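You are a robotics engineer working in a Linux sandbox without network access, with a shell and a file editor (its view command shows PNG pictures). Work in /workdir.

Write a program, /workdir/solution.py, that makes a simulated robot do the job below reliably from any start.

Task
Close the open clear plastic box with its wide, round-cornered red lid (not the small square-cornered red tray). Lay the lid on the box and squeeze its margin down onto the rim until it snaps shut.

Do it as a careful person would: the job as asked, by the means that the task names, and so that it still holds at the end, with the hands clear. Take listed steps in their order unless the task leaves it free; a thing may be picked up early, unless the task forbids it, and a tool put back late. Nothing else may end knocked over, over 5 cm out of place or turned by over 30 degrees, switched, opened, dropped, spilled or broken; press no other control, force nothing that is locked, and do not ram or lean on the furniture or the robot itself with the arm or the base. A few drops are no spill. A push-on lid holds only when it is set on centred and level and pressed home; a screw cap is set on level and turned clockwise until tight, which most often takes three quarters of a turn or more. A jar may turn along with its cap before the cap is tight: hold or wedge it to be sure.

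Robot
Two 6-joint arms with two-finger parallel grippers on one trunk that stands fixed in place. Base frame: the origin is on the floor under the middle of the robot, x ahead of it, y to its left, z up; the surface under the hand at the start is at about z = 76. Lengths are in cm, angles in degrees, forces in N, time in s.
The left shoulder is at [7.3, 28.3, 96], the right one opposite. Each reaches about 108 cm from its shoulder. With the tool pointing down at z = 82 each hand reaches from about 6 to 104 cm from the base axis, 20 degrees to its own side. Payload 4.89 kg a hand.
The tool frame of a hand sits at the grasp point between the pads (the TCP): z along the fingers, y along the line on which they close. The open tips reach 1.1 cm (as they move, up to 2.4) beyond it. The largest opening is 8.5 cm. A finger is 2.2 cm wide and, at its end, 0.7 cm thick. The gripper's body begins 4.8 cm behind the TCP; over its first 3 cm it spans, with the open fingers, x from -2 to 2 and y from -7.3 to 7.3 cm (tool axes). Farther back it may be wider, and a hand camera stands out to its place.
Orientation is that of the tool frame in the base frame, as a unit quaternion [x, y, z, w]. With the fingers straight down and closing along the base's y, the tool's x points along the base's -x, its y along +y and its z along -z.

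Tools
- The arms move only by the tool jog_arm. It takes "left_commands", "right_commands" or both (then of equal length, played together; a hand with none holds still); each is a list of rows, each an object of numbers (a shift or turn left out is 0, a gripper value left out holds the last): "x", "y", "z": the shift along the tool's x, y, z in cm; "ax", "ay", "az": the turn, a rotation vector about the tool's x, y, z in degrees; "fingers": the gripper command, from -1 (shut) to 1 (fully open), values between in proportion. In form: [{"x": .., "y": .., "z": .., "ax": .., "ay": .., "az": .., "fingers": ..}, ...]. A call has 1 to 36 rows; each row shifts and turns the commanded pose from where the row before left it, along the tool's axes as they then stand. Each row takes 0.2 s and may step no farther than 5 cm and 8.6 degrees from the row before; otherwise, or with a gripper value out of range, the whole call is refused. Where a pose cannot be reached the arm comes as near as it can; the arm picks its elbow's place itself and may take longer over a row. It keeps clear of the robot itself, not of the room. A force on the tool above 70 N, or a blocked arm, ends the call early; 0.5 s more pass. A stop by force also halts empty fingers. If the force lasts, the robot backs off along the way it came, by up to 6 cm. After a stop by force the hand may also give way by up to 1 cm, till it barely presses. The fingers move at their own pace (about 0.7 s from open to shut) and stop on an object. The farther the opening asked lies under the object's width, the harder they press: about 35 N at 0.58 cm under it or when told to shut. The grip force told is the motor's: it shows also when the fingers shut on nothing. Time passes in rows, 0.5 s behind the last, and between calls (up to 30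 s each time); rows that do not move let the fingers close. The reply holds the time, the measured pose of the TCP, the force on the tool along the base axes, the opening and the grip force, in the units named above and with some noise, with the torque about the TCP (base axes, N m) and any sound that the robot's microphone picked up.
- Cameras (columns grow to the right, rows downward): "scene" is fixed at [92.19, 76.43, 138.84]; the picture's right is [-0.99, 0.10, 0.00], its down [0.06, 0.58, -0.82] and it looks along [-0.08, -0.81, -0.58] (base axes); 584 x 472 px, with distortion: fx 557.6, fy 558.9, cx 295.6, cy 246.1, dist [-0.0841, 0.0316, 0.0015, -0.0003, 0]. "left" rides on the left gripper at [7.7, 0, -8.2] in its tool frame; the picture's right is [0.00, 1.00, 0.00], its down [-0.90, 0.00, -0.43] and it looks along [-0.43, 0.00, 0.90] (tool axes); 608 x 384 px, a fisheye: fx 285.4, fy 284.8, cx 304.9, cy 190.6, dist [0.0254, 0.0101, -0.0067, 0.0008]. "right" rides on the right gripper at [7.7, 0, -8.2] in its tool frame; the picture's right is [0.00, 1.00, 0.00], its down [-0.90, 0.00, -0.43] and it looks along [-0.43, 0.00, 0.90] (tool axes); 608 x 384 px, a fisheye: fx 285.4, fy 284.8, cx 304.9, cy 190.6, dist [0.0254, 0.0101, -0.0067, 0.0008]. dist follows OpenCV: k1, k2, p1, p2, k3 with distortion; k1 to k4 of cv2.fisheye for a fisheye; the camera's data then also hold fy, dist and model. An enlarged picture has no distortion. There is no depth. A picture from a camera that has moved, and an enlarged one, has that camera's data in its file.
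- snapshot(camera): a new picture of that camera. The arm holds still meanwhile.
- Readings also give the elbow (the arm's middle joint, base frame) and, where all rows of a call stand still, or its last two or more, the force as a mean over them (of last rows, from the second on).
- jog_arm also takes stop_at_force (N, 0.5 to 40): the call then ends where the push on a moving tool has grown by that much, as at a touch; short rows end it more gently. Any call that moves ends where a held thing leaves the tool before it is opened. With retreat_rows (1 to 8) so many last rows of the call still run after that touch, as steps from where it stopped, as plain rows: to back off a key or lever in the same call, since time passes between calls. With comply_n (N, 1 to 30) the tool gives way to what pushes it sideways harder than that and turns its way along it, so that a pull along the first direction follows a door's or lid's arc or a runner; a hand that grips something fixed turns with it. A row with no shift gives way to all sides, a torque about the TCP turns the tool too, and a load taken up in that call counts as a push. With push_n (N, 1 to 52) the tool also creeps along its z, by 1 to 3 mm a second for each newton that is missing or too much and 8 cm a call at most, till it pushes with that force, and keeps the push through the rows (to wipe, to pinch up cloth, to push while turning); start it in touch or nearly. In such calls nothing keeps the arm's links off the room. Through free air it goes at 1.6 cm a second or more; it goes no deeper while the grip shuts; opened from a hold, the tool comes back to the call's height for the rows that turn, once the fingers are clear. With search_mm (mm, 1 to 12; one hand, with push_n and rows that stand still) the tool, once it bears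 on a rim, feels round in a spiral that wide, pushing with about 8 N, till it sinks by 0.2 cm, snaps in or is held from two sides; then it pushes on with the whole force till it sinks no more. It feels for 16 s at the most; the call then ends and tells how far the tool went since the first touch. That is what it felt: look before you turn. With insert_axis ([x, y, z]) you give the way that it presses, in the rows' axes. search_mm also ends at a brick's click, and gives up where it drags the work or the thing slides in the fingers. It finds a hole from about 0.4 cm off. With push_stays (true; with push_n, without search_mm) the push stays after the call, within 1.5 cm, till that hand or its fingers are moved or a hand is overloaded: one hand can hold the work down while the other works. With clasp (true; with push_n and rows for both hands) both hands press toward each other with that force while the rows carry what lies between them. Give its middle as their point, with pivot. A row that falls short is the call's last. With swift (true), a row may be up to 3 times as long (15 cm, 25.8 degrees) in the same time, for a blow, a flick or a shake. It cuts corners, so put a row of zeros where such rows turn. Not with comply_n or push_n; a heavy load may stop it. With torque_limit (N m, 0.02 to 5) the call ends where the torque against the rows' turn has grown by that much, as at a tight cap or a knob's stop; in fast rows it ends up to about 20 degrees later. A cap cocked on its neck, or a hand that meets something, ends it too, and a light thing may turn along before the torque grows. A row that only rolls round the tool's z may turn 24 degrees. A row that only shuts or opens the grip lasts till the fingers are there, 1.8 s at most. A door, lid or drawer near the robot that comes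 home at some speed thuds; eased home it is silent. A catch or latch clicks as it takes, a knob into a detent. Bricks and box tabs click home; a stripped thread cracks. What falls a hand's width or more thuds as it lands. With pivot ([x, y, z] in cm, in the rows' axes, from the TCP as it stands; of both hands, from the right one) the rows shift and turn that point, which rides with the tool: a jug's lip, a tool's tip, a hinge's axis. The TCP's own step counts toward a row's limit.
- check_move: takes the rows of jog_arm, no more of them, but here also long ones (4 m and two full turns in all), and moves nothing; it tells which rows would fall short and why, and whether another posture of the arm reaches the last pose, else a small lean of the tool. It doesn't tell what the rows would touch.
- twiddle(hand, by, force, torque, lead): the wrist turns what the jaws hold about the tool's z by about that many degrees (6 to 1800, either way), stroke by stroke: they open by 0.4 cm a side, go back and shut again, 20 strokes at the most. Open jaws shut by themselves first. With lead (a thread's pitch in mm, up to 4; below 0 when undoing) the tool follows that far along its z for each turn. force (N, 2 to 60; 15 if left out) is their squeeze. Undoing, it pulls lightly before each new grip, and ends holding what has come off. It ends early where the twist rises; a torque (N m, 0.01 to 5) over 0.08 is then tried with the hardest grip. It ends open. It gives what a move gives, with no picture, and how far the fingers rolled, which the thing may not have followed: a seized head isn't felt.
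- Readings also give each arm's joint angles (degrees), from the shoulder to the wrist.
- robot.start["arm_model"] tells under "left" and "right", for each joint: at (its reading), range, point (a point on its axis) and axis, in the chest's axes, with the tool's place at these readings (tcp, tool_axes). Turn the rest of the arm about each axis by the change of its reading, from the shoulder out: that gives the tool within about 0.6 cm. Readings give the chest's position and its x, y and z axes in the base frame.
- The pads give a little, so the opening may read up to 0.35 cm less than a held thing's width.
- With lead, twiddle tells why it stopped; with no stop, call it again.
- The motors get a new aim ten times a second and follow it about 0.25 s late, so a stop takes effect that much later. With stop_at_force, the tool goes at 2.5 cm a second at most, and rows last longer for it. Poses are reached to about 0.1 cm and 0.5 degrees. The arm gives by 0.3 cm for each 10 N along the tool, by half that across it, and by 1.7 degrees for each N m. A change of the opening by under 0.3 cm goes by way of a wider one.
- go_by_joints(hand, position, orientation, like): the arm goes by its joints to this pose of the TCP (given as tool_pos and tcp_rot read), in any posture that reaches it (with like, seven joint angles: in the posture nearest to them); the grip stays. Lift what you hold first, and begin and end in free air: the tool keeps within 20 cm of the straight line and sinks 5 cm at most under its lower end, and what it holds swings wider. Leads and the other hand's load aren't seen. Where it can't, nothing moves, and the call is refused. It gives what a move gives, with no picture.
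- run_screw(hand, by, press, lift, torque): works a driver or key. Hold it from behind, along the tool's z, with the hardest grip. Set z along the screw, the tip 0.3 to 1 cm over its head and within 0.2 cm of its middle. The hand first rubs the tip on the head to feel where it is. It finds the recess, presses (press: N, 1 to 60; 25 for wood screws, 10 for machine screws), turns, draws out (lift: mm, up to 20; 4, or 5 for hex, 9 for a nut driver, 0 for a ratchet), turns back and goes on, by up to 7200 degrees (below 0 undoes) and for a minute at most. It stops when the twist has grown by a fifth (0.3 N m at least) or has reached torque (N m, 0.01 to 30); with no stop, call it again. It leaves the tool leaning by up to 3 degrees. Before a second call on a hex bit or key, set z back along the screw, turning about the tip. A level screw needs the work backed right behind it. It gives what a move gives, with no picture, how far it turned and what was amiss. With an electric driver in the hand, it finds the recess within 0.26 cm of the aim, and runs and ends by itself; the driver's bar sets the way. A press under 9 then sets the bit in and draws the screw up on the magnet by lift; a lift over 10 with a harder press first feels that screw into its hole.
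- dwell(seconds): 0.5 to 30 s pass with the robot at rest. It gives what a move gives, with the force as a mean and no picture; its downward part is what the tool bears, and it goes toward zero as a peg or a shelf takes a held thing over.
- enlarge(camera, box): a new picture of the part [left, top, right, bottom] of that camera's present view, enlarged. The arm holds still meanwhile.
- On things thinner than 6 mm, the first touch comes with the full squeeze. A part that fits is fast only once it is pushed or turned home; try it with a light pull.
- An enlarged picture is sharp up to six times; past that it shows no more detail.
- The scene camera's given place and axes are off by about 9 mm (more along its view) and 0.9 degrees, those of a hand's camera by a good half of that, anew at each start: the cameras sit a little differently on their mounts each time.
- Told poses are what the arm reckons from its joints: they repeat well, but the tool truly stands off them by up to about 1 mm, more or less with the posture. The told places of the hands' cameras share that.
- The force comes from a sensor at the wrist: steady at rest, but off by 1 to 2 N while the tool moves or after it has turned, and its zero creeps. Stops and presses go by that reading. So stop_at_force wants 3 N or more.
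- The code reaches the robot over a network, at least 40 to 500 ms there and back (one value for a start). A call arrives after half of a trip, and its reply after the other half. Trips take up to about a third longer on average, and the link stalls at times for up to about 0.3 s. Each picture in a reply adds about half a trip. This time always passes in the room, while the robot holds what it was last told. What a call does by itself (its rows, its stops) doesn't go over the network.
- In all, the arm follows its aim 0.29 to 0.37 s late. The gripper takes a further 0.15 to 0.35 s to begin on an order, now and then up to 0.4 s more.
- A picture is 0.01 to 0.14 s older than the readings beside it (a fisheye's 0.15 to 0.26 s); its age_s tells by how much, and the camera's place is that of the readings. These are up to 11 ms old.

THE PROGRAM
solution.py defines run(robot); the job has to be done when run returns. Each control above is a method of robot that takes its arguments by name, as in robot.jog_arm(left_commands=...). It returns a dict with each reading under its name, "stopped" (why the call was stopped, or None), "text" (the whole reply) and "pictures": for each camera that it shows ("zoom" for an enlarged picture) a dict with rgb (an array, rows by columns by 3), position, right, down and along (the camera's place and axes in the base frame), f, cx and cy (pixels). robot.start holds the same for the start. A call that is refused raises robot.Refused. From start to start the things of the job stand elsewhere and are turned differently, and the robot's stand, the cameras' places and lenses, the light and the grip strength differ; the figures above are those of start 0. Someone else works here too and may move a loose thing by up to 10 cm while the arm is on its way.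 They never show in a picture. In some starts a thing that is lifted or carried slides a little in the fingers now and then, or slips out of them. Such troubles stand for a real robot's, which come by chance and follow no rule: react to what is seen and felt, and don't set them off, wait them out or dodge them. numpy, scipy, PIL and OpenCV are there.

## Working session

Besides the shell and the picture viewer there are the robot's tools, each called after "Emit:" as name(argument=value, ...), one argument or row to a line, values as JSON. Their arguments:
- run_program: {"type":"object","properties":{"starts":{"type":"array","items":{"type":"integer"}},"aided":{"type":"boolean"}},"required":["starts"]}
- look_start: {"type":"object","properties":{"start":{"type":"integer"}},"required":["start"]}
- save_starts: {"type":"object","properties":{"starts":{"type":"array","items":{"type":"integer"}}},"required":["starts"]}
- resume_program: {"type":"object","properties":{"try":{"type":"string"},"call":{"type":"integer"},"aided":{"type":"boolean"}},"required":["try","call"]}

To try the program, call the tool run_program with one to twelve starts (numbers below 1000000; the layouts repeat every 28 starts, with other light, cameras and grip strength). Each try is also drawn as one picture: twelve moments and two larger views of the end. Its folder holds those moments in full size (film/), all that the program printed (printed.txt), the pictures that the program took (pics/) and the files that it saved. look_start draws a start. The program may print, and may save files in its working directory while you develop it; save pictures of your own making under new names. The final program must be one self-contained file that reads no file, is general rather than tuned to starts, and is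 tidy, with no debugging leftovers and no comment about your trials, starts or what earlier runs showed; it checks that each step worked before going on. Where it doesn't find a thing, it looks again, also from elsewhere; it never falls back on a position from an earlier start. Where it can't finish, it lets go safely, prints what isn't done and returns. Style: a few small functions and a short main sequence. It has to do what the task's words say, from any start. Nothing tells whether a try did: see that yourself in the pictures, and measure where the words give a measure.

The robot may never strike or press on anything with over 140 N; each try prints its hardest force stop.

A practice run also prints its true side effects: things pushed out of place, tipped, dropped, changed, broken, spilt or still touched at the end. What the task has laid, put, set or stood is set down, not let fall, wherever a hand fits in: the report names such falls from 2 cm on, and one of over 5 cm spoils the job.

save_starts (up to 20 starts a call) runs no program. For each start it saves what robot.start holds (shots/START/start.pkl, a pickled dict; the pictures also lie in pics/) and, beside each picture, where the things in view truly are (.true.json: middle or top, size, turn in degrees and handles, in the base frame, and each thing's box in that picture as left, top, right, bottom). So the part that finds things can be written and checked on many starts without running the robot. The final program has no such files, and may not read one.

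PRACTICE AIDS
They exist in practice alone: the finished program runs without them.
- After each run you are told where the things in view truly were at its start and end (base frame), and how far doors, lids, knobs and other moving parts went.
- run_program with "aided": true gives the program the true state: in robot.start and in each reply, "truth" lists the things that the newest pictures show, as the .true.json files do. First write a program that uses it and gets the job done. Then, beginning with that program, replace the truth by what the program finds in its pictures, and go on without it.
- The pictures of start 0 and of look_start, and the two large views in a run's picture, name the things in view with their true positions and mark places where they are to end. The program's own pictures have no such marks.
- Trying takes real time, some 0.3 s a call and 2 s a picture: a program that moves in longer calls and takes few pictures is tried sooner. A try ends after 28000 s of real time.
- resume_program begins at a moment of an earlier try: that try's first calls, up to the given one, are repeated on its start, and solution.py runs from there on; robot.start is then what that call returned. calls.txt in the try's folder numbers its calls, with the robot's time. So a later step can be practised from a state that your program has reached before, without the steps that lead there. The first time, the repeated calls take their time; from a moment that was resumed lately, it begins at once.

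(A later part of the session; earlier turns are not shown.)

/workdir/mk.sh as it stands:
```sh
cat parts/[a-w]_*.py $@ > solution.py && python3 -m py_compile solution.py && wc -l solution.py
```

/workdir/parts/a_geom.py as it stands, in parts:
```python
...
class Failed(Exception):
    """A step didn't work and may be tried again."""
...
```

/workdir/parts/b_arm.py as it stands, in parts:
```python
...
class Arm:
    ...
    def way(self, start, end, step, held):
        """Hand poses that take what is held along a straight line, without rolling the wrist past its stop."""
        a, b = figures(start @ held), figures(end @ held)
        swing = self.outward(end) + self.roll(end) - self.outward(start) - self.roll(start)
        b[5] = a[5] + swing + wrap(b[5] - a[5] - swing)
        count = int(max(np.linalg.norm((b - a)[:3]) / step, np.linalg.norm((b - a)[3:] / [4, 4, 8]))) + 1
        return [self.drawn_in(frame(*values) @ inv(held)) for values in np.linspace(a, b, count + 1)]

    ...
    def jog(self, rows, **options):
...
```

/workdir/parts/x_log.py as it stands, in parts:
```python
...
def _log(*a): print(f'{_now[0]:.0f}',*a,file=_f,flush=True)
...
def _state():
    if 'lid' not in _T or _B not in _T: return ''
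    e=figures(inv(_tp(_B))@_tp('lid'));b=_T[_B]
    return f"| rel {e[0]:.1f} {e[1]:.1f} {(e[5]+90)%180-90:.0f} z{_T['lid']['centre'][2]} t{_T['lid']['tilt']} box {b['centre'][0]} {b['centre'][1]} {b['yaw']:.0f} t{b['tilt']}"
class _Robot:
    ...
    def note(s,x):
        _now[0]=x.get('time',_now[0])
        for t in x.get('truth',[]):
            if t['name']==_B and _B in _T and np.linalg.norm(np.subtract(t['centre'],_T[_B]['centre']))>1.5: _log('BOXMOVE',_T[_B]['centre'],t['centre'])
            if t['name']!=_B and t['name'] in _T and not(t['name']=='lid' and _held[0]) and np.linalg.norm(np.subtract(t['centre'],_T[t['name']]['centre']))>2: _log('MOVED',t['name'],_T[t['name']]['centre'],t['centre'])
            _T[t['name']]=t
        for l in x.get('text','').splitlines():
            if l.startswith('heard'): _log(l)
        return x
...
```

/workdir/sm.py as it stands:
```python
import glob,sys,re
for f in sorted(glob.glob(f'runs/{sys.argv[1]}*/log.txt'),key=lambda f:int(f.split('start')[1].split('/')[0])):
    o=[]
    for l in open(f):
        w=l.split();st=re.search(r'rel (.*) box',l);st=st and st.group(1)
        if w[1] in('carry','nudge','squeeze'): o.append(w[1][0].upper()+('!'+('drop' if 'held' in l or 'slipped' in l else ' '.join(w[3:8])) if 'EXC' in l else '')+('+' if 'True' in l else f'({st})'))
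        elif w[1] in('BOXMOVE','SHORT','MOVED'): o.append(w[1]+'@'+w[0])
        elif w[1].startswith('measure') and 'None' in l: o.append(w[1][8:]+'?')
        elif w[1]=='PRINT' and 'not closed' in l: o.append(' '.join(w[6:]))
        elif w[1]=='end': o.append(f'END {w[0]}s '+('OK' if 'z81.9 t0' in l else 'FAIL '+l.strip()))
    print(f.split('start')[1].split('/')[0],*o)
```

```bash
cd /workdir && cut -c1-125 runs/041_start116/log.txt | grep -v "measure_box\|PRINT"
```

```text
24 rims 1 0.31 0.25 0.23
30 rims 1 0.40 0.16 0.15
41 rims 3 0.77 0.05 0.05
41 choose left tilt0 roll78 tilt6 roll27 at [-0.6  4.3]
54 pinch dz 0.01 gap 1.2
59 carry EXC stopped in row 9 (left hand): the held thing left the tool; the comman | rel 3.4 13.2 15 z77.8 t0 box 87.9 15.6 
75 rims 1 0.43 0.17 0.15
86 rims 3 0.76 0.13 0.13
86 choose left tilt0 roll147 tilt6 roll123 at [-8.4  0. ]
99 pinch dz 0.00 gap 1.2
103 carry EXC stopped in row 9 (left hand): the held thing left the tool; the comman | rel 4.4 13.6 18 z77.8 t0 box 87.9 15.6
120 rims 1 0.43 0.15 0.14
131 rims 3 0.73 0.13 0.13
131 choose left tilt0 roll-28 tilt6 roll-57 at [-8.4  0. ]
145 pinch dz 0.01 gap 1.2
150 carry EXC stopped in row 10 (left hand): the held thing left the tool; the comma | rel -1.1 6.2 4 z80.2 t49 box 87.9 15.6
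166 rims 1 0.39 0.15 0.14
176 rims 3 0.60 0.06 0.06
176 choose left tilt11 roll-49 tilt39 roll-60 at [-8.5 -0.9]
189 pinch dz 0.04 gap 1.2
194 carry EXC stopped in row 16 (left hand): the held thing left the tool; the comma | rel -2.2 1.2 0 z82.9 t12 box 88.0 15.8
208 choose left tilt11 roll24 tilt15 roll78 at [-12.8 -17.4]
221 pinch dz -0.23 gap 1.2
229 carry  | rel 11.2 21.9 34 z77.8 t0 box 87.9 15.8 -168 t0
245 rims 1 0.43 0.16 0.15
256 rims 3 0.74 0.05 0.05
256 choose left tilt0 roll79 tilt6 roll27 at [-0.6  4.3]
269 pinch dz 0.01 gap 1.2
273 carry EXC stopped in row 8 (left hand): the held thing left the tool; the comman | rel 11.7 19.7 33 z77.8 t0 box 87.9 15.
290 rims 1 0.38 0.16 0.13
301 rims 3 0.73 0.06 0.06
301 choose left tilt0 roll77 tilt6 roll27 at [-0.6  4.3]
314 pinch dz 0.03 gap 1.2
318 carry EXC stopped in row 7 (left hand): the held thing left the tool; the comman | rel 4.1 17.3 16 z77.8 t0 box 87.9 15.8
334 rims 1 0.39 0.15 0.15
345 rims 3 0.74 0.07 0.07
345 choose left tilt0 roll55 tilt6 roll27 at [-0.6  4.3]
357 pinch dz 0.05 gap 1.2
364 carry  | rel 0.8 -0.3 0 z83.0 t10 box 88.0 15.8 -168 t0
378 choose left tilt0 roll34 tilt0 roll33 at [-9.1 -0. ]
389 nudge  | rel -0.1 0.0 0 z82.1 t0 box 88.4 15.9 -169 t0
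403 choose left tilt0 roll29 at [0. 0.]
416 heard: snap
418 squeeze  | rel 0.0 0.0 0 z81.9 t0 box 88.5 15.9 -169 t0
437 end | rel 0.0 0.0 0 z81.9 t0 box 88.5 15.9 -169 t0
```

```bash
cd /workdir && sed -n 28,40p runs/041_start116/calls.txt | cut -c1-220; grep -H "held thing" runs/039*/log.txt runs/040*/log.txt | grep carry | sed 's/.log.txt:/ /; s/(left.*|/|/; s/runs.//' | cut -c1-90; cat parts/x_var.py | head -50
```

```text
28 60.9 s jog_arm
29 61.2 s snapshot
30 64.2 s jog_arm
31 64.6 s enlarge
32 68.2 s jog_arm
33 68.6 s enlarge
34 72.3 s jog_arm
35 72.6 s enlarge
36 75.2 s jog_arm
37 75.5 s snapshot
38 78.0 s jog_arm
39 78.5 s enlarge
40 82.2 s jog_arm
039_start11 55 carry EXC stopped in row 14 | rel -19.5 -8.3 8 z77.8 t0 box 107.8 24.7 27 t
040_start110 58 carry EXC stopped in row 6 (right hand): the held thing left the tool; the
040_start117 52 carry EXC stopped in row 10 | rel 0.9 12.7 16 z77.8 t0 box 91.5 19.4 166 t
040_start120 56 carry EXC stopped in row 15 | rel -1.0 2.3 7 z83.0 t15 box 96.2 25.2 -52 t
040_start124 53 carry EXC stopped in row 10 | rel 8.8 32.5 53 z77.8 t0 box 104.4 33.3 161 
040_start39 112 carry EXC stopped in row 12 | rel -25.9 -11.6 11 z77.8 t0 box 107.8 24.7 2
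040_start39 164 carry EXC stopped in row 7 | rel -25.6 -11.5 10 z77.8 t0 box 107.8 24.7 27
040_start39 214 carry EXC stopped in row 7 | rel -24.8 -11.6 9 z77.8 t0 box 107.8 24.7 27 
BOX='lidded plastic box'
VAR={
'A':[(-.8,.8,.25,10,8),(-.5,-.25,.25,10,8),(.45,-.35,.25,10,8),(.75,-.7,.25,10,0),(1.2,-.7,.25,0,0)],
'B':[(-.8,.8,.25,10,8),(.35,-.25,.25,10,8),(1.2,-.8,.25,0,0)],
'C':[(-.8,.8,.25,10,8),(.4,.6,.25,10,8),(.5,-.25,.25,7,8),(.8,-.7,.25,7,0),(1.2,-.7,.25,0,0)],
'D':[(-.8,.8,.25,14,8),(.35,-.25,.25,14,8),(.7,-.65,.25,14,0),(1.3,-.65,.25,0,0)]}
def seating(goal,side,v):
    corner=frame(-8.1,side*4.4,0)
    def at(x,y,z,pitch,roll):
        return goal@corner@frame(x,side*y,z,-side*roll,-pitch)@inv(corner)@frame(-9.2,0,.65)
    return [at(*w) for w in VAR[v]]
def run(robot):
    arms={h:Arm(robot,h) for h in HANDS};a=arms['left'];f=open('log.txt','w')
    arms['right'].park();rng=np.random.default_rng(int(robot.start['left_tool_pos'][0]*100))
    T={t['name']:t for t in robot.start['truth']}
    def see():
        for t in a.reply['truth']: T[t['name']]=t
    def near(t,z):
        return max((frame(*t['centre'][:2],z,yaw=t['yaw']+k)@frame(-9.2,0,.65) for k in(0,180)),key=a.spare)
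    def rel():
        b,l=T[BOX],T['lid'];e=figures(inv(near(b,0)@frame(9.2))@frame(*l['centre'],yaw=l['yaw']))
        return f"z {l['centre'][2]} tilt {l['tilt']} rel {e[0]:.1f} {e[1]:.1f} {(e[5]+90)%180-90:.0f}"
    up=lambda p,h: frame(z=h)@p
    home=near(T[BOX],82.3);desk=near(T['lid'],78.3);held=False;n=0
    for k in range(75):
        if n>=48: break
        if not held:
            a.fingers(7.5);see();g=near(T['lid'],T['lid']['centre'][2]);askew=T['lid']['tilt']>1
            if T['lid']['tilt']>15 or T[BOX]['tilt']>3: print('end',rel(),file=f);break
            a.move(up(a.pose,5),up(g,8),up(g,3));a.move(g,stop_at_force=6);a.fingers(6);gap=a.fingers(0)
            if askew:
                a.move(up(g,4),up(desk,8),up(desk,1));a.fingers(8.5);continue
            a.move(up(g,86.3-g[2,3]));held=True
        see();v='ABCD'[n%4];side=1 if n//4%2 else -1
        if n%4==0: e=np.clip(rng.normal(size=3),-1.8,1.8)*[.2,.2,1]
        way=seating(near(T[BOX],82.1)@frame(9.2+e[0],e[1],-.65,yaw=e[2]),side,v)
        ok=a.move(up(way[0],2.5))
        if not ok or a.read('finger_gap')<4.8: held=False;see();print('lost',rel(),file=f,flush=True);continue
        see();hp=figures(inv(a.pose)@frame(*T['lid']['centre']))[:3]
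        a.move(*way,up(way[-1],-.4),step=.45,turn=3,stop_at_force=5);st=(a.reply['stopped'] or '')[11:18]
        see();good=T['lid']['centre'][2]<82.4;n+=1
        print(v,'OK' if good else 'NO',side,np.round(e*[1,side,side],1).tolist(),np.round(hp,1).tolist(),st,np.round(figures(inv(way[-1])@a.pose)[3:5]).tolist(),rel(),file=f,flush=True)
        if good:
            a.move(home,step=.5)
            if np.abs(hp-[9.2,0,-.7]).max()>.2: held=False;continue
        if not a.move(up(a.pose,2.6)): held=False
```

Emit:
run_program(
  starts=[157,158,159,160,162,163,164,165,167,140,147,156],
  aided=true,
)

```text
start 157: the program ran to its end; ended at 128 s after 61 calls; force stops 0; side effects: none; picture: runs/042_start157/film.png
truly, at the start (base frame, cm): lidded plastic box middle [102.9, 27.8, 79.0], turned -50.0 degrees; lid middle [81.3, -7.8, 77.8], turned -135.0 degrees; flat digital scale tare button middle [79.1, -28.9, 77.9], slid to -0.0 (shut 0.0, open 0.2); brass hex nut middle [69.3, -36.8, 78.5], turned -133.0 degrees; M8 thread gauge middle [69.3, -36.8, 77.7], turned -133.0 degrees
truly, at the end (base frame, cm): lidded plastic box middle [103.2, 27.5, 79.0], turned -50.0 degrees; thin hex bolt middle [56.1, -50.0, 77.8], turned -135.0 degrees; thick hex bolt middle [51.4, -54.7, 78.2], turned -135.0 degrees; beech bolt stand middle [53.7, -52.3, 77.2], turned -135.0 degrees; M6 thread gauge middle [63.6, -42.4, 77.7], turned -136.0 degrees; marker pen middle [62.2, -55.2, 76.9], turned -127.0 degrees; brass hex nut middle [69.3, -36.8, 78.5], turned -133.0 degrees; M8 thread gauge middle [69.3, -36.8, 77.7], turned -133.0 degrees; bench sponge middle [80.6, -48.1, 77.6]
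truly, parts that move: flat digital scale tare button slides from 0 (shut) to 2 (open) mm: -0 at the start, -0 to -0 on the way, -0 at the end

start 158: the program ran to its end; ended at 150 s after 73 calls; force stops 0; side effects: none; picture: runs/042_start158/film.png
truly, at the start (base frame, cm): lidded plastic box middle [105.1, 18.2, 79.0], turned -34.0 degrees; brass hex nut middle [69.3, -36.8, 78.5], turned -133.0 degrees; M8 thread gauge middle [69.3, -36.8, 77.7], turned -133.0 degrees; M6 thread gauge middle [63.6, -42.4, 77.7], turned -136.0 degrees; flat digital scale tare button middle [79.1, -28.9, 77.9], slid to -0.0 (shut 0.0, open 0.2); thin hex bolt middle [56.1, -50.0, 77.8], turned -135.0 degrees; lid middle [81.3, -7.8, 77.8], turned -135.0 degrees; beech bolt stand middle [53.7, -52.3, 77.2], turned -135.0 degrees; thick hex bolt middle [51.4, -54.7, 78.2], turned -135.0 degrees; flat digital scale middle [89.1, -31.1, 76.9], turned -135.0 degrees; marker pen middle [62.2, -55.2, 76.9], turned -127.0 degrees; bench sponge middle [80.6, -48.1, 77.6]
truly, at the end (base frame, cm): lidded plastic box middle [105.8, 18.5, 79.0], turned -33.0 degrees; thin hex bolt middle [56.1, -50.0, 77.8], turned -135.0 degrees; thick hex bolt middle [51.4, -54.7, 78.2], turned -135.0 degrees; beech bolt stand middle [53.7, -52.3, 77.2], turned -135.0 degrees; M6 thread gauge middle [63.6, -42.4, 77.7], turned -136.0 degrees; marker pen middle [62.2, -55.2, 76.9], turned -127.0 degrees; M8 thread gauge middle [69.3, -36.8, 77.7], turned -133.0 degrees
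truly, parts that move: flat digital scale tare button slides from 0 (shut) to 2 (open) mm: -0 at the start, -0 to -0 on the way, -0 at the end

start 159: the program ran to its end; ended at 113 s after 61 calls; force stops 0; side effects: none; picture: runs/042_start159/film.png
truly, at the start (base frame, cm): lidded plastic box middle [96.9, 8.1, 79.0], turned -62.0 degrees; brass hex nut middle [69.3, -36.8, 78.5], turned -133.0 degrees; M8 thread gauge middle [69.3, -36.8, 77.7], turned -133.0 degrees; M6 thread gauge middle [63.6, -42.4, 77.7], turned -136.0 degrees; thin hex bolt middle [56.1, -50.0, 77.8], turned -135.0 degrees; flat digital scale tare button middle [79.1, -28.9, 77.9], slid to -0.0 (shut 0.0, open 0.2); beech bolt stand middle [53.7, -52.3, 77.2], turned -135.0 degrees; thick hex bolt middle [51.4, -54.7, 78.2], turned -135.0 degrees; lid middle [81.3, -7.8, 77.8], turned -135.0 degrees
truly, at the end (base frame, cm): lidded plastic box middle [97.3, 7.8, 79.0], turned -62.0 degrees; thick hex bolt middle [51.4, -54.7, 78.2], turned -135.0 degrees; beech bolt stand middle [53.7, -52.3, 77.2], turned -135.0 degrees; M6 thread gauge middle [63.6, -42.4, 77.7], turned -136.0 degrees; marker pen middle [62.2, -55.2, 76.9], turned -127.0 degrees; brass hex nut middle [69.3, -36.8, 78.5], turned -133.0 degrees; M8 thread gauge middle [69.3, -36.8, 77.7], turned -133.0 degrees
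truly, parts that move: flat digital scale tare button slides from 0 (shut) to 2 (open) mm: -0 at the start, -0 to -0 on the way, -0 at the end

start 160: the program ran to its end; ended at 93 s after 49 calls; force stops 0; side effects: none; picture: runs/042_start160/film.png
truly, at the start (base frame, cm): lidded plastic box middle [102.9, 29.6, 79.0], turned -78.0 degrees; brass hex nut middle [69.3, -36.8, 78.5], turned -133.0 degrees; M8 thread gauge middle [69.3, -36.8, 77.7], turned -133.0 degrees; flat digital scale tare button middle [79.1, -28.9, 77.9], slid to -0.0 (shut 0.0, open 0.2); lid middle [81.3, -7.8, 77.8], turned -135.0 degrees; M6 thread gauge middle [63.6, -42.4, 77.7], turned -136.0 degrees; thin hex bolt middle [56.1, -50.0, 77.8], turned -135.0 degrees; flat digital scale middle [89.1, -31.1, 76.9], turned -135.0 degrees; beech bolt stand middle [53.7, -52.3, 77.2], turned -135.0 degrees
truly, at the end (base frame, cm): lidded plastic box middle [102.8, 29.7, 79.0], turned -78.0 degrees; thin hex bolt middle [56.1, -50.0, 77.8], turned -135.0 degrees; thick hex bolt middle [51.4, -54.7, 78.2], turned -135.0 degrees; beech bolt stand middle [53.7, -52.3, 77.2], turned -135.0 degrees; M6 thread gauge middle [63.6, -42.4, 77.7], turned -136.0 degrees; marker pen middle [62.2, -55.2, 76.9], turned -127.0 degrees; M8 thread gauge middle [69.3, -36.8, 77.7], turned -133.0 degrees
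truly, parts that move: flat digital scale tare button slides from 0 (shut) to 2 (open) mm: -0 at the start, -0 to -0 on the way, -0 at the end

start 162: the program ran to its end; ended at 128 s after 61 calls; force stops 0; side effects: none; picture: runs/042_start162/film.png
truly, at the start (base frame, cm): lidded plastic box middle [96.2, 7.4, 79.0], turned 135.0 degrees; brass hex nut middle [69.3, -36.8, 78.5], turned -133.0 degrees; M8 thread gauge middle [69.3, -36.8, 77.7], turned -133.0 degrees; M6 thread gauge middle [63.6, -42.4, 77.7], turned -136.0 degrees; flat digital scale tare button middle [79.1, -28.9, 77.9], slid to -0.0 (shut 0.0, open 0.2); thin hex bolt middle [56.1, -50.0, 77.8], turned -135.0 degrees; lid middle [81.3, -7.8, 77.8], turned -135.0 degrees; beech bolt stand middle [53.7, -52.3, 77.2], turned -135.0 degrees; flat digital scale middle [89.1, -31.1, 76.9], turned -135.0 degrees; bench sponge middle [80.6, -48.1, 77.6]; thick hex bolt middle [51.4, -54.7, 78.2], turned -135.0 degrees; marker pen middle [62.2, -55.1, 76.9], turned -127.0 degrees
truly, at the end (base frame, cm): lidded plastic box middle [96.6, 6.9, 79.0], turned 135.0 degrees; thin hex bolt middle [56.1, -50.0, 77.8], turned -135.0 degrees; thick hex bolt middle [51.4, -54.7, 78.2], turned -135.0 degrees; beech bolt stand middle [53.7, -52.3, 77.2], turned -135.0 degrees; M6 thread gauge middle [63.6, -42.4, 77.7], turned -136.0 degrees; brass hex nut middle [69.3, -36.8, 78.5], turned -133.0 degrees; marker pen middle [62.2, -55.1, 76.9], turned -127.0 degrees; M8 thread gauge middle [69.3, -36.8, 77.7], turned -133.0 degrees; bench sponge middle [80.6, -48.1, 77.6]
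truly, parts that move: flat digital scale tare button slides from 0 (shut) to 2 (open) mm: -0 at the start, -0 to -0 on the way, -0 at the end

start 163: the program ran to its end; ended at 127 s after 61 calls; force stops 0; side effects: none; picture: runs/042_start163/film.png
truly, at the start (base frame, cm): lidded plastic box middle [91.6, 9.9, 79.0], turned 130.0 degrees; brass hex nut middle [69.3, -36.8, 78.5], turned -133.0 degrees; M8 thread gauge middle [69.3, -36.8, 77.7], turned -133.0 degrees; M6 thread gauge middle [63.6, -42.4, 77.7], turned -136.0 degrees; thin hex bolt middle [56.1, -50.0, 77.8], turned -135.0 degrees; flat digital scale tare button middle [79.1, -28.9, 77.9], slid to -0.0 (shut 0.0, open 0.2); beech bolt stand middle [53.7, -52.3, 77.2], turned -135.0 degrees; thick hex bolt middle [51.4, -54.7, 78.2], turned -135.0 degrees; lid middle [81.3, -7.8, 77.8], turned -135.0 degrees
truly, at the end (base frame, cm): lidded plastic box middle [91.8, 9.6, 79.0], turned 130.0 degrees; thin hex bolt middle [56.1, -50.0, 77.8], turned -135.0 degrees; thick hex bolt middle [51.4, -54.7, 78.2], turned -135.0 degrees; beech bolt stand middle [53.7, -52.3, 77.2], turned -135.0 degrees; M6 thread gauge middle [63.6, -42.4, 77.7], turned -136.0 degrees; brass hex nut middle [69.3, -36.8, 78.5], turned -133.0 degrees; marker pen middle [62.2, -55.2, 76.9], turned -127.0 degrees; M8 thread gauge middle [69.3, -36.8, 77.7], turned -133.0 degrees
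truly, parts that move: flat digital scale tare button slides from 0 (shut) to 2 (open) mm: -0 at the start, -0 to -0 on the way, -0 at the end

start 164: the program ran to its end; ended at 119 s after 61 calls; force stops 0; side effects: none; picture: runs/042_start164/film.png
truly, at the start (base frame, cm): lidded plastic box middle [98.1, 19.8, 79.0], turned -119.0 degrees; brass hex nut middle [76.4, -36.8, 78.5], turned -133.0 degrees; M8 thread gauge middle [76.4, -36.8, 77.7], turned -133.0 degrees; M6 thread gauge middle [70.7, -42.4, 77.7], turned -136.0 degrees
truly, at the end (base frame, cm): lidded plastic box middle [98.6, 20.6, 79.0], turned -118.0 degrees; thick hex bolt middle [58.5, -54.7, 78.2], turned -135.0 degrees; beech bolt stand middle [60.8, -52.3, 77.2], turned -135.0 degrees; M6 thread gauge middle [70.7, -42.4, 77.7], turned -136.0 degrees; marker pen middle [69.3, -55.1, 76.9], turned -127.0 degrees; brass hex nut middle [76.4, -36.8, 78.5], turned -133.0 degrees; M8 thread gauge middle [76.4, -36.8, 77.7], turned -133.0 degrees
truly, parts that move: flat digital scale tare button slides from 0 (shut) to 2 (open) mm: -0 at the start, -0 to -0 on the way, -0 at the end; top tool pedestal drawer slides from 0 (shut) to 455 (open) mm: 0 at the start, 0 to 0 on the way, 0 at the end

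start 165: the program ran to its end; ended at 121 s after 61 calls; force stops 0; side effects: none; picture: runs/042_start165/film.png
truly, at the start (base frame, cm): lidded plastic box middle [102.3, 15.6, 79.0], turned 146.0 degrees; brass hex nut middle [69.3, -36.8, 78.5], turned -133.0 degrees; M8 thread gauge middle [69.3, -36.8, 77.7], turned -133.0 degrees; M6 thread gauge middle [63.6, -42.4, 77.7], turned -136.0 degrees; flat digital scale tare button middle [79.1, -28.9, 77.9], slid to -0.0 (shut 0.0, open 0.2); lid middle [81.3, -7.8, 77.8], turned -135.0 degrees; thin hex bolt middle [56.1, -50.0, 77.8], turned -135.0 degrees
truly, at the end (base frame, cm): lidded plastic box middle [103.0, 15.2, 79.0], turned 146.0 degrees; thick hex bolt middle [51.4, -54.7, 78.2], turned -135.0 degrees; beech bolt stand middle [53.7, -52.3, 77.2], turned -135.0 degrees; M6 thread gauge middle [63.6, -42.4, 77.7], turned -136.0 degrees; marker pen middle [62.2, -55.2, 76.9], turned -127.0 degrees; brass hex nut middle [69.3, -36.8, 78.5], turned -133.0 degrees; M8 thread gauge middle [69.3, -36.8, 77.7], turned -133.0 degrees; bench sponge middle [80.6, -48.1, 77.6]
truly, parts that move: flat digital scale tare button slides from 0 (shut) to 2 (open) mm: -0 at the start, -0 to -0 on the way, -0 at the end; top tool pedestal drawer slides from 0 (shut) to 455 (open) mm: 0 at the start, 0 to 0 on the way, 0 at the end

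start 167: the program ran to its end; ended at 117 s after 61 calls; force stops 0; side effects: none; picture: runs/042_start167/film.png
truly, at the start (base frame, cm): lidded plastic box middle [103.3, 32.6, 79.0], turned -34.0 degrees; brass hex nut middle [69.3, -29.7, 78.5], turned -133.0 degrees; M8 thread gauge middle [69.3, -29.7, 77.7], turned -133.0 degrees; M6 thread gauge middle [63.6, -35.3, 77.7], turned -136.0 degrees; flat digital scale tare button middle [79.1, -21.8, 77.9], slid to -0.0 (shut 0.0, open 0.2); lid middle [81.3, -0.7, 77.8], turned -135.0 degrees; thin hex bolt middle [56.1, -42.9, 77.8], turned -135.0 degrees; beech bolt stand middle [53.7, -45.2, 77.2], turned -135.0 degrees
truly, at the end (base frame, cm): lidded plastic box middle [103.7, 32.4, 79.0], turned -34.0 degrees; thick hex bolt middle [51.4, -47.6, 78.2], turned -135.0 degrees; beech bolt stand middle [53.7, -45.2, 77.2], turned -135.0 degrees; marker pen middle [62.2, -48.1, 76.9], turned -127.0 degrees; M6 thread gauge middle [63.6, -35.3, 77.7], turned -136.0 degrees; brass hex nut middle [69.3, -29.7, 78.5], turned -133.0 degrees; M8 thread gauge middle [69.3, -29.7, 77.7], turned -133.0 degrees; white lens cloth middle [68.0, -64.9, 76.1], its own corners [[64.2, -57.4, 76.1], [64.3, -57.6, 76.2], [76.0, -66.8, 76.2], [75.9, -66.6, 76.1]], 54% lying open; bench sponge middle [80.6, -41.0, 77.6]
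truly, parts that move: flat digital scale tare button slides from 0 (shut) to 2 (open) mm: -0 at the start, -0 to -0 on the way, -0 at the end

start 140: the program ran to its end; ended at 132 s after 61 calls; force stops 0; side effects: none; picture: runs/042_start140/film.png
truly, at the start (base frame, cm): lidded plastic box middle [105.6, 22.9, 79.0], turned 138.0 degrees; lid middle [84.9, -11.3, 77.8], turned -135.0 degrees; brass hex nut middle [72.8, -40.3, 78.5], turned -133.0 degrees; M8 thread gauge middle [72.8, -40.3, 77.7], turned -133.0 degrees; flat digital scale tare button middle [82.7, -32.4, 77.9], slid to -0.0 (shut 0.0, open 0.2)
truly, at the end (base frame, cm): lidded plastic box middle [106.1, 22.7, 79.0], turned 138.0 degrees; thick hex bolt middle [54.9, -58.2, 78.2], turned -135.0 degrees; beech bolt stand middle [57.3, -55.9, 77.2], turned -135.0 degrees; M6 thread gauge middle [67.2, -45.9, 77.7], turned -136.0 degrees; marker pen middle [65.8, -58.7, 76.9], turned -127.0 degrees; M8 thread gauge middle [72.8, -40.3, 77.7], turned -133.0 degrees
truly, parts that move: flat digital scale tare button slides from 0 (shut) to 2 (open) mm: -0 at the start, -0 to -0 on the way, -0 at the end

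start 147: the program ran to its end; ended at 141 s after 61 calls; force stops 0; side effects: none; picture: runs/042_start147/film.png
truly, at the start (base frame, cm): lidded plastic box middle [102.7, 27.5, 79.0], turned -76.0 degrees; lid middle [81.3, -7.8, 77.8], turned -135.0 degrees; brass hex nut middle [69.3, -36.8, 78.5], turned -133.0 degrees; M8 thread gauge middle [69.3, -36.8, 77.7], turned -133.0 degrees; flat digital scale tare button middle [79.1, -28.9, 77.9], slid to -0.0 (shut 0.0, open 0.2); M6 thread gauge middle [63.6, -42.4, 77.7], turned -136.0 degrees
truly, at the end (base frame, cm): lidded plastic box middle [102.9, 27.0, 79.0], turned -76.0 degrees; thin hex bolt middle [56.1, -50.0, 77.8], turned -135.0 degrees; thick hex bolt middle [51.4, -54.7, 78.2], turned -135.0 degrees; beech bolt stand middle [53.7, -52.3, 77.2], turned -135.0 degrees; M6 thread gauge middle [63.6, -42.4, 77.7], turned -136.0 degrees; marker pen middle [62.2, -55.1, 76.9], turned -127.0 degrees; brass hex nut middle [69.3, -36.8, 78.5], turned -133.0 degrees; M8 thread gauge middle [69.3, -36.8, 77.7], turned -133.0 degrees; bench sponge middle [80.6, -48.1, 77.6]
truly, parts that move: flat digital scale tare button slides from 0 (shut) to 2 (open) mm: -0 at the start, -0 to -0 on the way, -0 at the end

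start 156: the program ran to its end; ended at 111 s after 61 calls; force stops 0; side effects: none; picture: runs/042_start156/film.png
truly, at the start (base frame, cm): lidded plastic box middle [101.0, 19.9, 79.0], turned 131.0 degrees; brass hex nut middle [69.3, -29.7, 78.5], turned -133.0 degrees; M8 thread gauge middle [69.3, -29.7, 77.7], turned -133.0 degrees; M6 thread gauge middle [63.6, -35.3, 77.7], turned -136.0 degrees; flat digital scale tare button middle [79.1, -21.8, 77.9], slid to -0.0 (shut 0.0, open 0.2); thin hex bolt middle [56.1, -42.9, 77.8], turned -135.0 degrees; beech bolt stand middle [53.7, -45.2, 77.2], turned -135.0 degrees; bench sponge middle [80.6, -41.0, 77.6]; thick hex bolt middle [51.4, -47.6, 78.2], turned -135.0 degrees; marker pen middle [62.2, -48.1, 76.9], turned -127.0 degrees; flat digital scale middle [89.1, -24.0, 76.9], turned -135.0 degrees; lid middle [81.3, -0.7, 77.8], turned -135.0 degrees
truly, at the end (base frame, cm): lidded plastic box middle [101.4, 19.5, 79.0], turned 131.0 degrees; thick hex bolt middle [51.4, -47.6, 78.2], turned -135.0 degrees; beech bolt stand middle [53.7, -45.2, 77.2], turned -135.0 degrees; marker pen middle [62.2, -48.1, 76.9], turned -127.0 degrees; M6 thread gauge middle [63.6, -35.3, 77.7], turned -136.0 degrees; brass hex nut middle [69.3, -29.7, 78.5], turned -133.0 degrees; M8 thread gauge middle [69.3, -29.7, 77.7], turned -133.0 degrees; white lens cloth middle [68.0, -64.9, 76.1], its own corners [[64.2, -57.4, 76.1], [64.3, -57.6, 76.2], [76.0, -66.8, 76.2], [75.9, -66.6, 76.1]], 54% lying open; bench sponge middle [80.6, -41.0, 77.6]
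truly, parts that move: flat digital scale tare button slides from 0 (shut) to 2 (open) mm: -0 at the start, -0 to -0 on the way, -0 at the end
```

```bash
cd /workdir && python3 sm.py 042
```

```text
140 MOVED@34 MOVED@38 MOVED@38 MOVED@38 MOVED@38 MOVED@42 C(0.8 0.2 1 z83.0 t10) MOVED@69 MOVED@73 N(-0.1 -0.1 0 z82.1 t0) MOVED@107 MOVED@112 MOVED@112 MOVED@113 MOVED@113 S(0.0 0.0 0 z81.9 t0) MOVED@115 MOVED@119 MOVED@119 MOVED@119 MOVED@123 MOVED@123 MOVED@123 MOVED@123 MOVED@127 END 132s OK
147 MOVED@36 MOVED@36 MOVED@36 MOVED@41 MOVED@41 MOVED@41 MOVED@41 MOVED@45 MOVED@45 MOVED@45 MOVED@45 MOVED@49 MOVED@49 MOVED@52 MOVED@63 MOVED@65 MOVED@65 MOVED@67 MOVED@67 C(-0.7 -0.0 0 z82.8 t7) MOVED@69 MOVED@73 MOVED@77 MOVED@77 MOVED@77 MOVED@77 MOVED@81 MOVED@81 MOVED@81 N(0.1 -0.0 0 z82.1 t0) MOVED@99 MOVED@103 MOVED@103 MOVED@103 MOVED@103 MOVED@107 S(0.0 0.0 0 z81.9 t0) MOVED@132 MOVED@136 MOVED@136 MOVED@136 MOVED@136 MOVED@141 END 141s OK
156 C(0.6 0.0 0 z82.8 t7) N(-0.1 0.1 0 z82.1 t0) S(-0.0 0.0 -1 z81.9 t0) MOVED@107 END 111s OK
157 MOVED@32 MOVED@35 MOVED@35 MOVED@35 MOVED@35 MOVED@39 MOVED@39 MOVED@39 C(-0.5 0.0 0 z82.8 t7) MOVED@69 MOVED@73 MOVED@73 MOVED@73 MOVED@73 MOVED@75 MOVED@75 MOVED@80 MOVED@80 MOVED@83 MOVED@83 MOVED@84 MOVED@84 N(0.0 0.0 0 z82.1 t0) MOVED@86 MOVED@89 MOVED@89 MOVED@93 MOVED@97 MOVED@97 MOVED@97 MOVED@97 MOVED@99 MOVED@99 MOVED@103 MOVED@103 MOVED@108 MOVED@108 MOVED@109 MOVED@109 S(0.0 0.0 0 z81.9 t0) MOVED@112 MOVED@116 MOVED@116 MOVED@116 MOVED@120 MOVED@120 MOVED@120 MOVED@120 MOVED@123 MOVED@123 MOVED@123 END 127s OK
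158 C(-0.6 -0.4 0 z83.0 t10) MOVED@80 MOVED@81 N(-0.6 0.1 2 z82.8 t7) MOVED@101 MOVED@104 MOVED@104 MOVED@105 MOVED@105 N(0.1 0.1 0 z82.1 t0) MOVED@107 MOVED@126 MOVED@130 MOVED@130 MOVED@132 MOVED@132 S(0.0 -0.0 0 z81.9 t0) MOVED@135 END 150s OK
159 C(-0.7 -0.1 0 z82.9 t8) N(0.0 0.0 -1 z82.1 t0) S(0.0 0.0 0 z81.9 t0) END 113s OK
160 MOVED@28 MOVED@28 MOVED@28 MOVED@31 MOVED@31 MOVED@31 MOVED@31 MOVED@34 MOVED@34 MOVED@34 MOVED@34 MOVED@37 MOVED@37 MOVED@42 MOVED@51 MOVED@53 MOVED@53 MOVED@54 MOVED@54 C(0.0 -0.0 0 z82.1 t0) MOVED@56 MOVED@60 MOVED@63 MOVED@63 MOVED@63 MOVED@63 MOVED@66 MOVED@66 MOVED@66 S(0.0 -0.0 0 z81.9 t0) MOVED@86 MOVED@89 MOVED@89 MOVED@89 MOVED@89 MOVED@93 END 93s OK
162 C(0.5 -0.1 0 z82.8 t7) N(0.0 0.0 0 z82.1 t0) MOVED@104 MOVED@108 MOVED@110 S(-0.0 0.0 0 z81.9 t0) END 128s OK
163 C(0.6 -0.0 0 z82.8 t7) N(-0.1 -0.0 0 z82.1 t0) S(0.0 0.0 0 z81.9 t0) END 127s OK
164 C(0.5 -0.2 0 z83.1 t10) N(0.0 -0.0 0 z82.1 t0) S(0.0 -0.0 0 z81.9 t0) END 119s OK
165 C(0.4 -0.1 -1 z82.8 t7) MOVED@74 MOVED@76 MOVED@78 N(-0.0 0.0 0 z82.1 t0) MOVED@80 S(-0.0 0.0 0 z81.9 t0) END 121s OK
167 MOVED@32 MOVED@32 MOVED@32 MOVED@36 MOVED@36 MOVED@36 MOVED@36 MOVED@38 MOVED@38 MOVED@44 MOVED@52 MOVED@54 MOVED@54 MOVED@56 MOVED@56 C(-0.7 -0.0 -1 z82.8 t7) MOVED@58 MOVED@64 MOVED@64 MOVED@64 MOVED@67 MOVED@67 MOVED@67 MOVED@67 MOVED@69 MOVED@69 MOVED@74 MOVED@74 MOVED@76 MOVED@76 MOVED@77 MOVED@77 N(0.0 0.0 -1 z82.1 t0) MOVED@79 MOVED@86 MOVED@89 MOVED@89 MOVED@89 MOVED@89 MOVED@92 MOVED@92 MOVED@95 MOVED@95 MOVED@99 MOVED@99 MOVED@101 MOVED@101 S(0.0 0.0 -1 z81.9 t0) MOVED@103 MOVED@107 MOVED@107 MOVED@107 MOVED@110 MOVED@110 MOVED@110 MOVED@110 MOVED@114 END 117s OK
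```

```bash
cd /workdir && grep -h MOVED runs/042*/log.txt | sed 's/^[0-9]* MOVED //; s/ \[.*//' | sort | uniq -c; sed -i "s/if t\['name'\]!=_B and/if t['name']=='lid' and/" parts/x_log.py; grep -h "rims" runs/042*/log.txt | awk '{printf "%s:%s/%s ",$3,$4,$5}'
```

```text
      4 large washer
      2 short hex bolt
    214 thin hex bolt
1:0.50/0.17 1:0.75/0.18 3:0.79/0.03 1:0.59/0.26 1:0.78/0.17 3:0.78/0.04 1:0.48/0.18 1:0.67/0.16 3:0.70/0.05 1:0.67/0.23 1:0.80/0.17 3:0.78/0.03 1:0.79/0.23 1:0.45/0.15 3:0.71/0.03 1:0.81/0.20 1:0.42/0.16 3:0.61/0.04 1:0.65/0.25 1:0.53/0.24 3:0.80/0.03 1:0.77/0.26 1:0.33/0.22 3:0.73/0.04 1:0.84/0.24 1:0.62/0.16 3:0.72/0.03 1:0.45/0.22 1:0.45/0.16 3:0.76/0.04 1:0.26/0.23 1:0.50/0.15 3:0.67/0.06 1:0.66/0.25 1:0.42/0.13 3:0.69/0.06 
```

View /workdir/runs/042_start158/film.png

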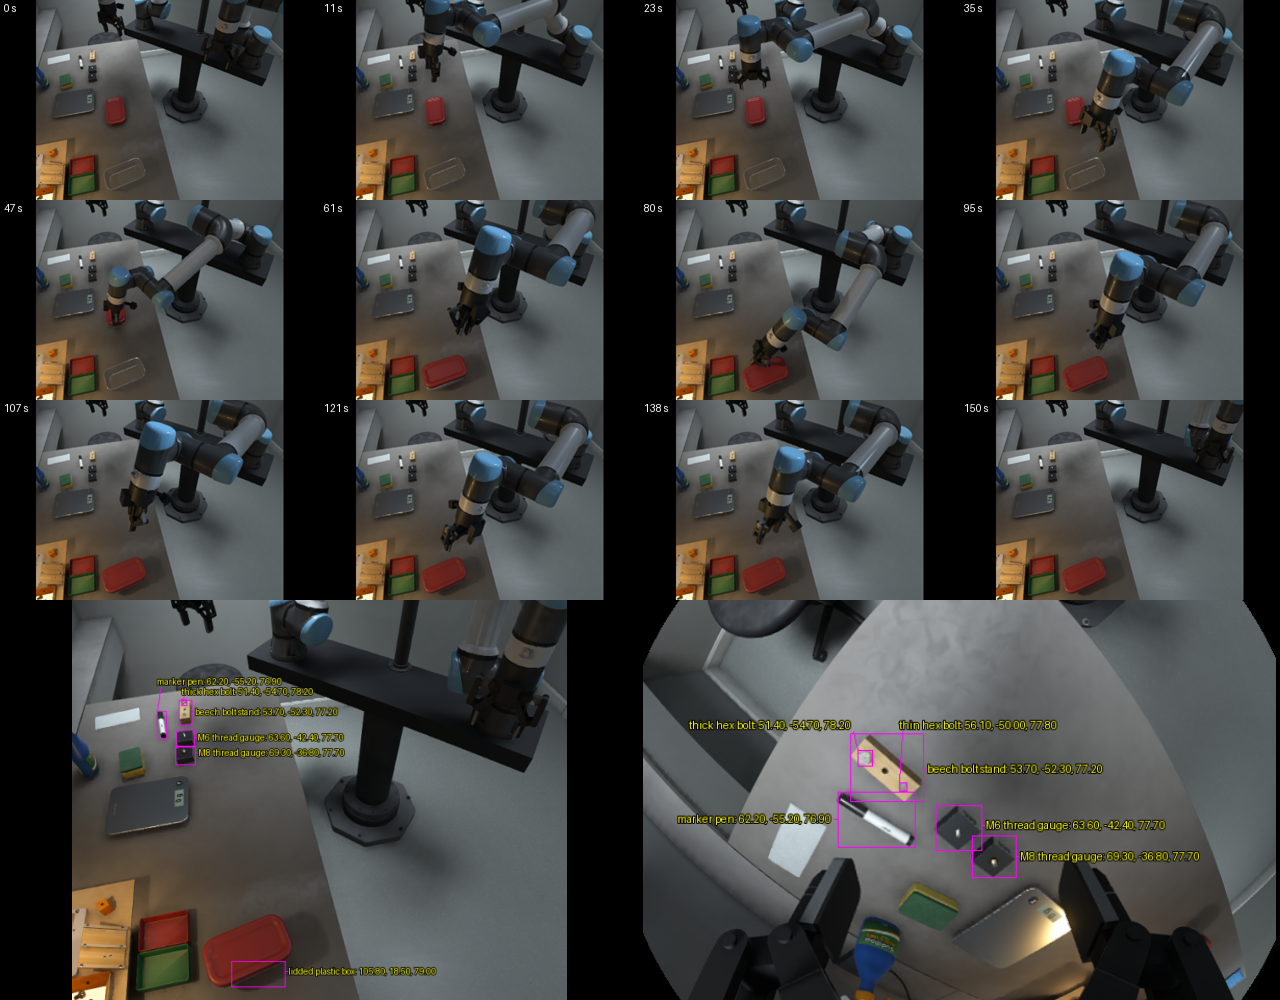

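```bash
cd /workdir && cat > parts/x_drop.py <<'E'

_rng=np.random.default_rng();_n=[0];_mv2=Arm.move
def _dropmove(s,*p,**k):
    if 'held' in k and (p[-1]@k['held'])[2,3]>82 and _n[0]<5:
        _n[0]+=1;d=_rng.uniform(2.5,11);h=k['held'];g=(p[-1]@h)[:2,3]
        fine=[q for a,b in zip(p,p[1:]) for q in s.way(a,b,.5,h)]
        D=lambda q:np.linalg.norm((q@h)[:2,3]-g)
        q=next(q for q in fine if D(q)<d)
        _mv2(s,*[x for x in p if D(x)>d],q,**k);s.jog([{'fingers':-.3},{},{},{},{}]);_log('TESTDROP',round(d,1),_state())
        raise Failed('test: held thing let go')
    _mv2(s,*p,**k)
Arm.move=_dropmove
E
sh mk.sh parts/x_log.py parts/x_drop.py
```

```text
651 solution.py
```

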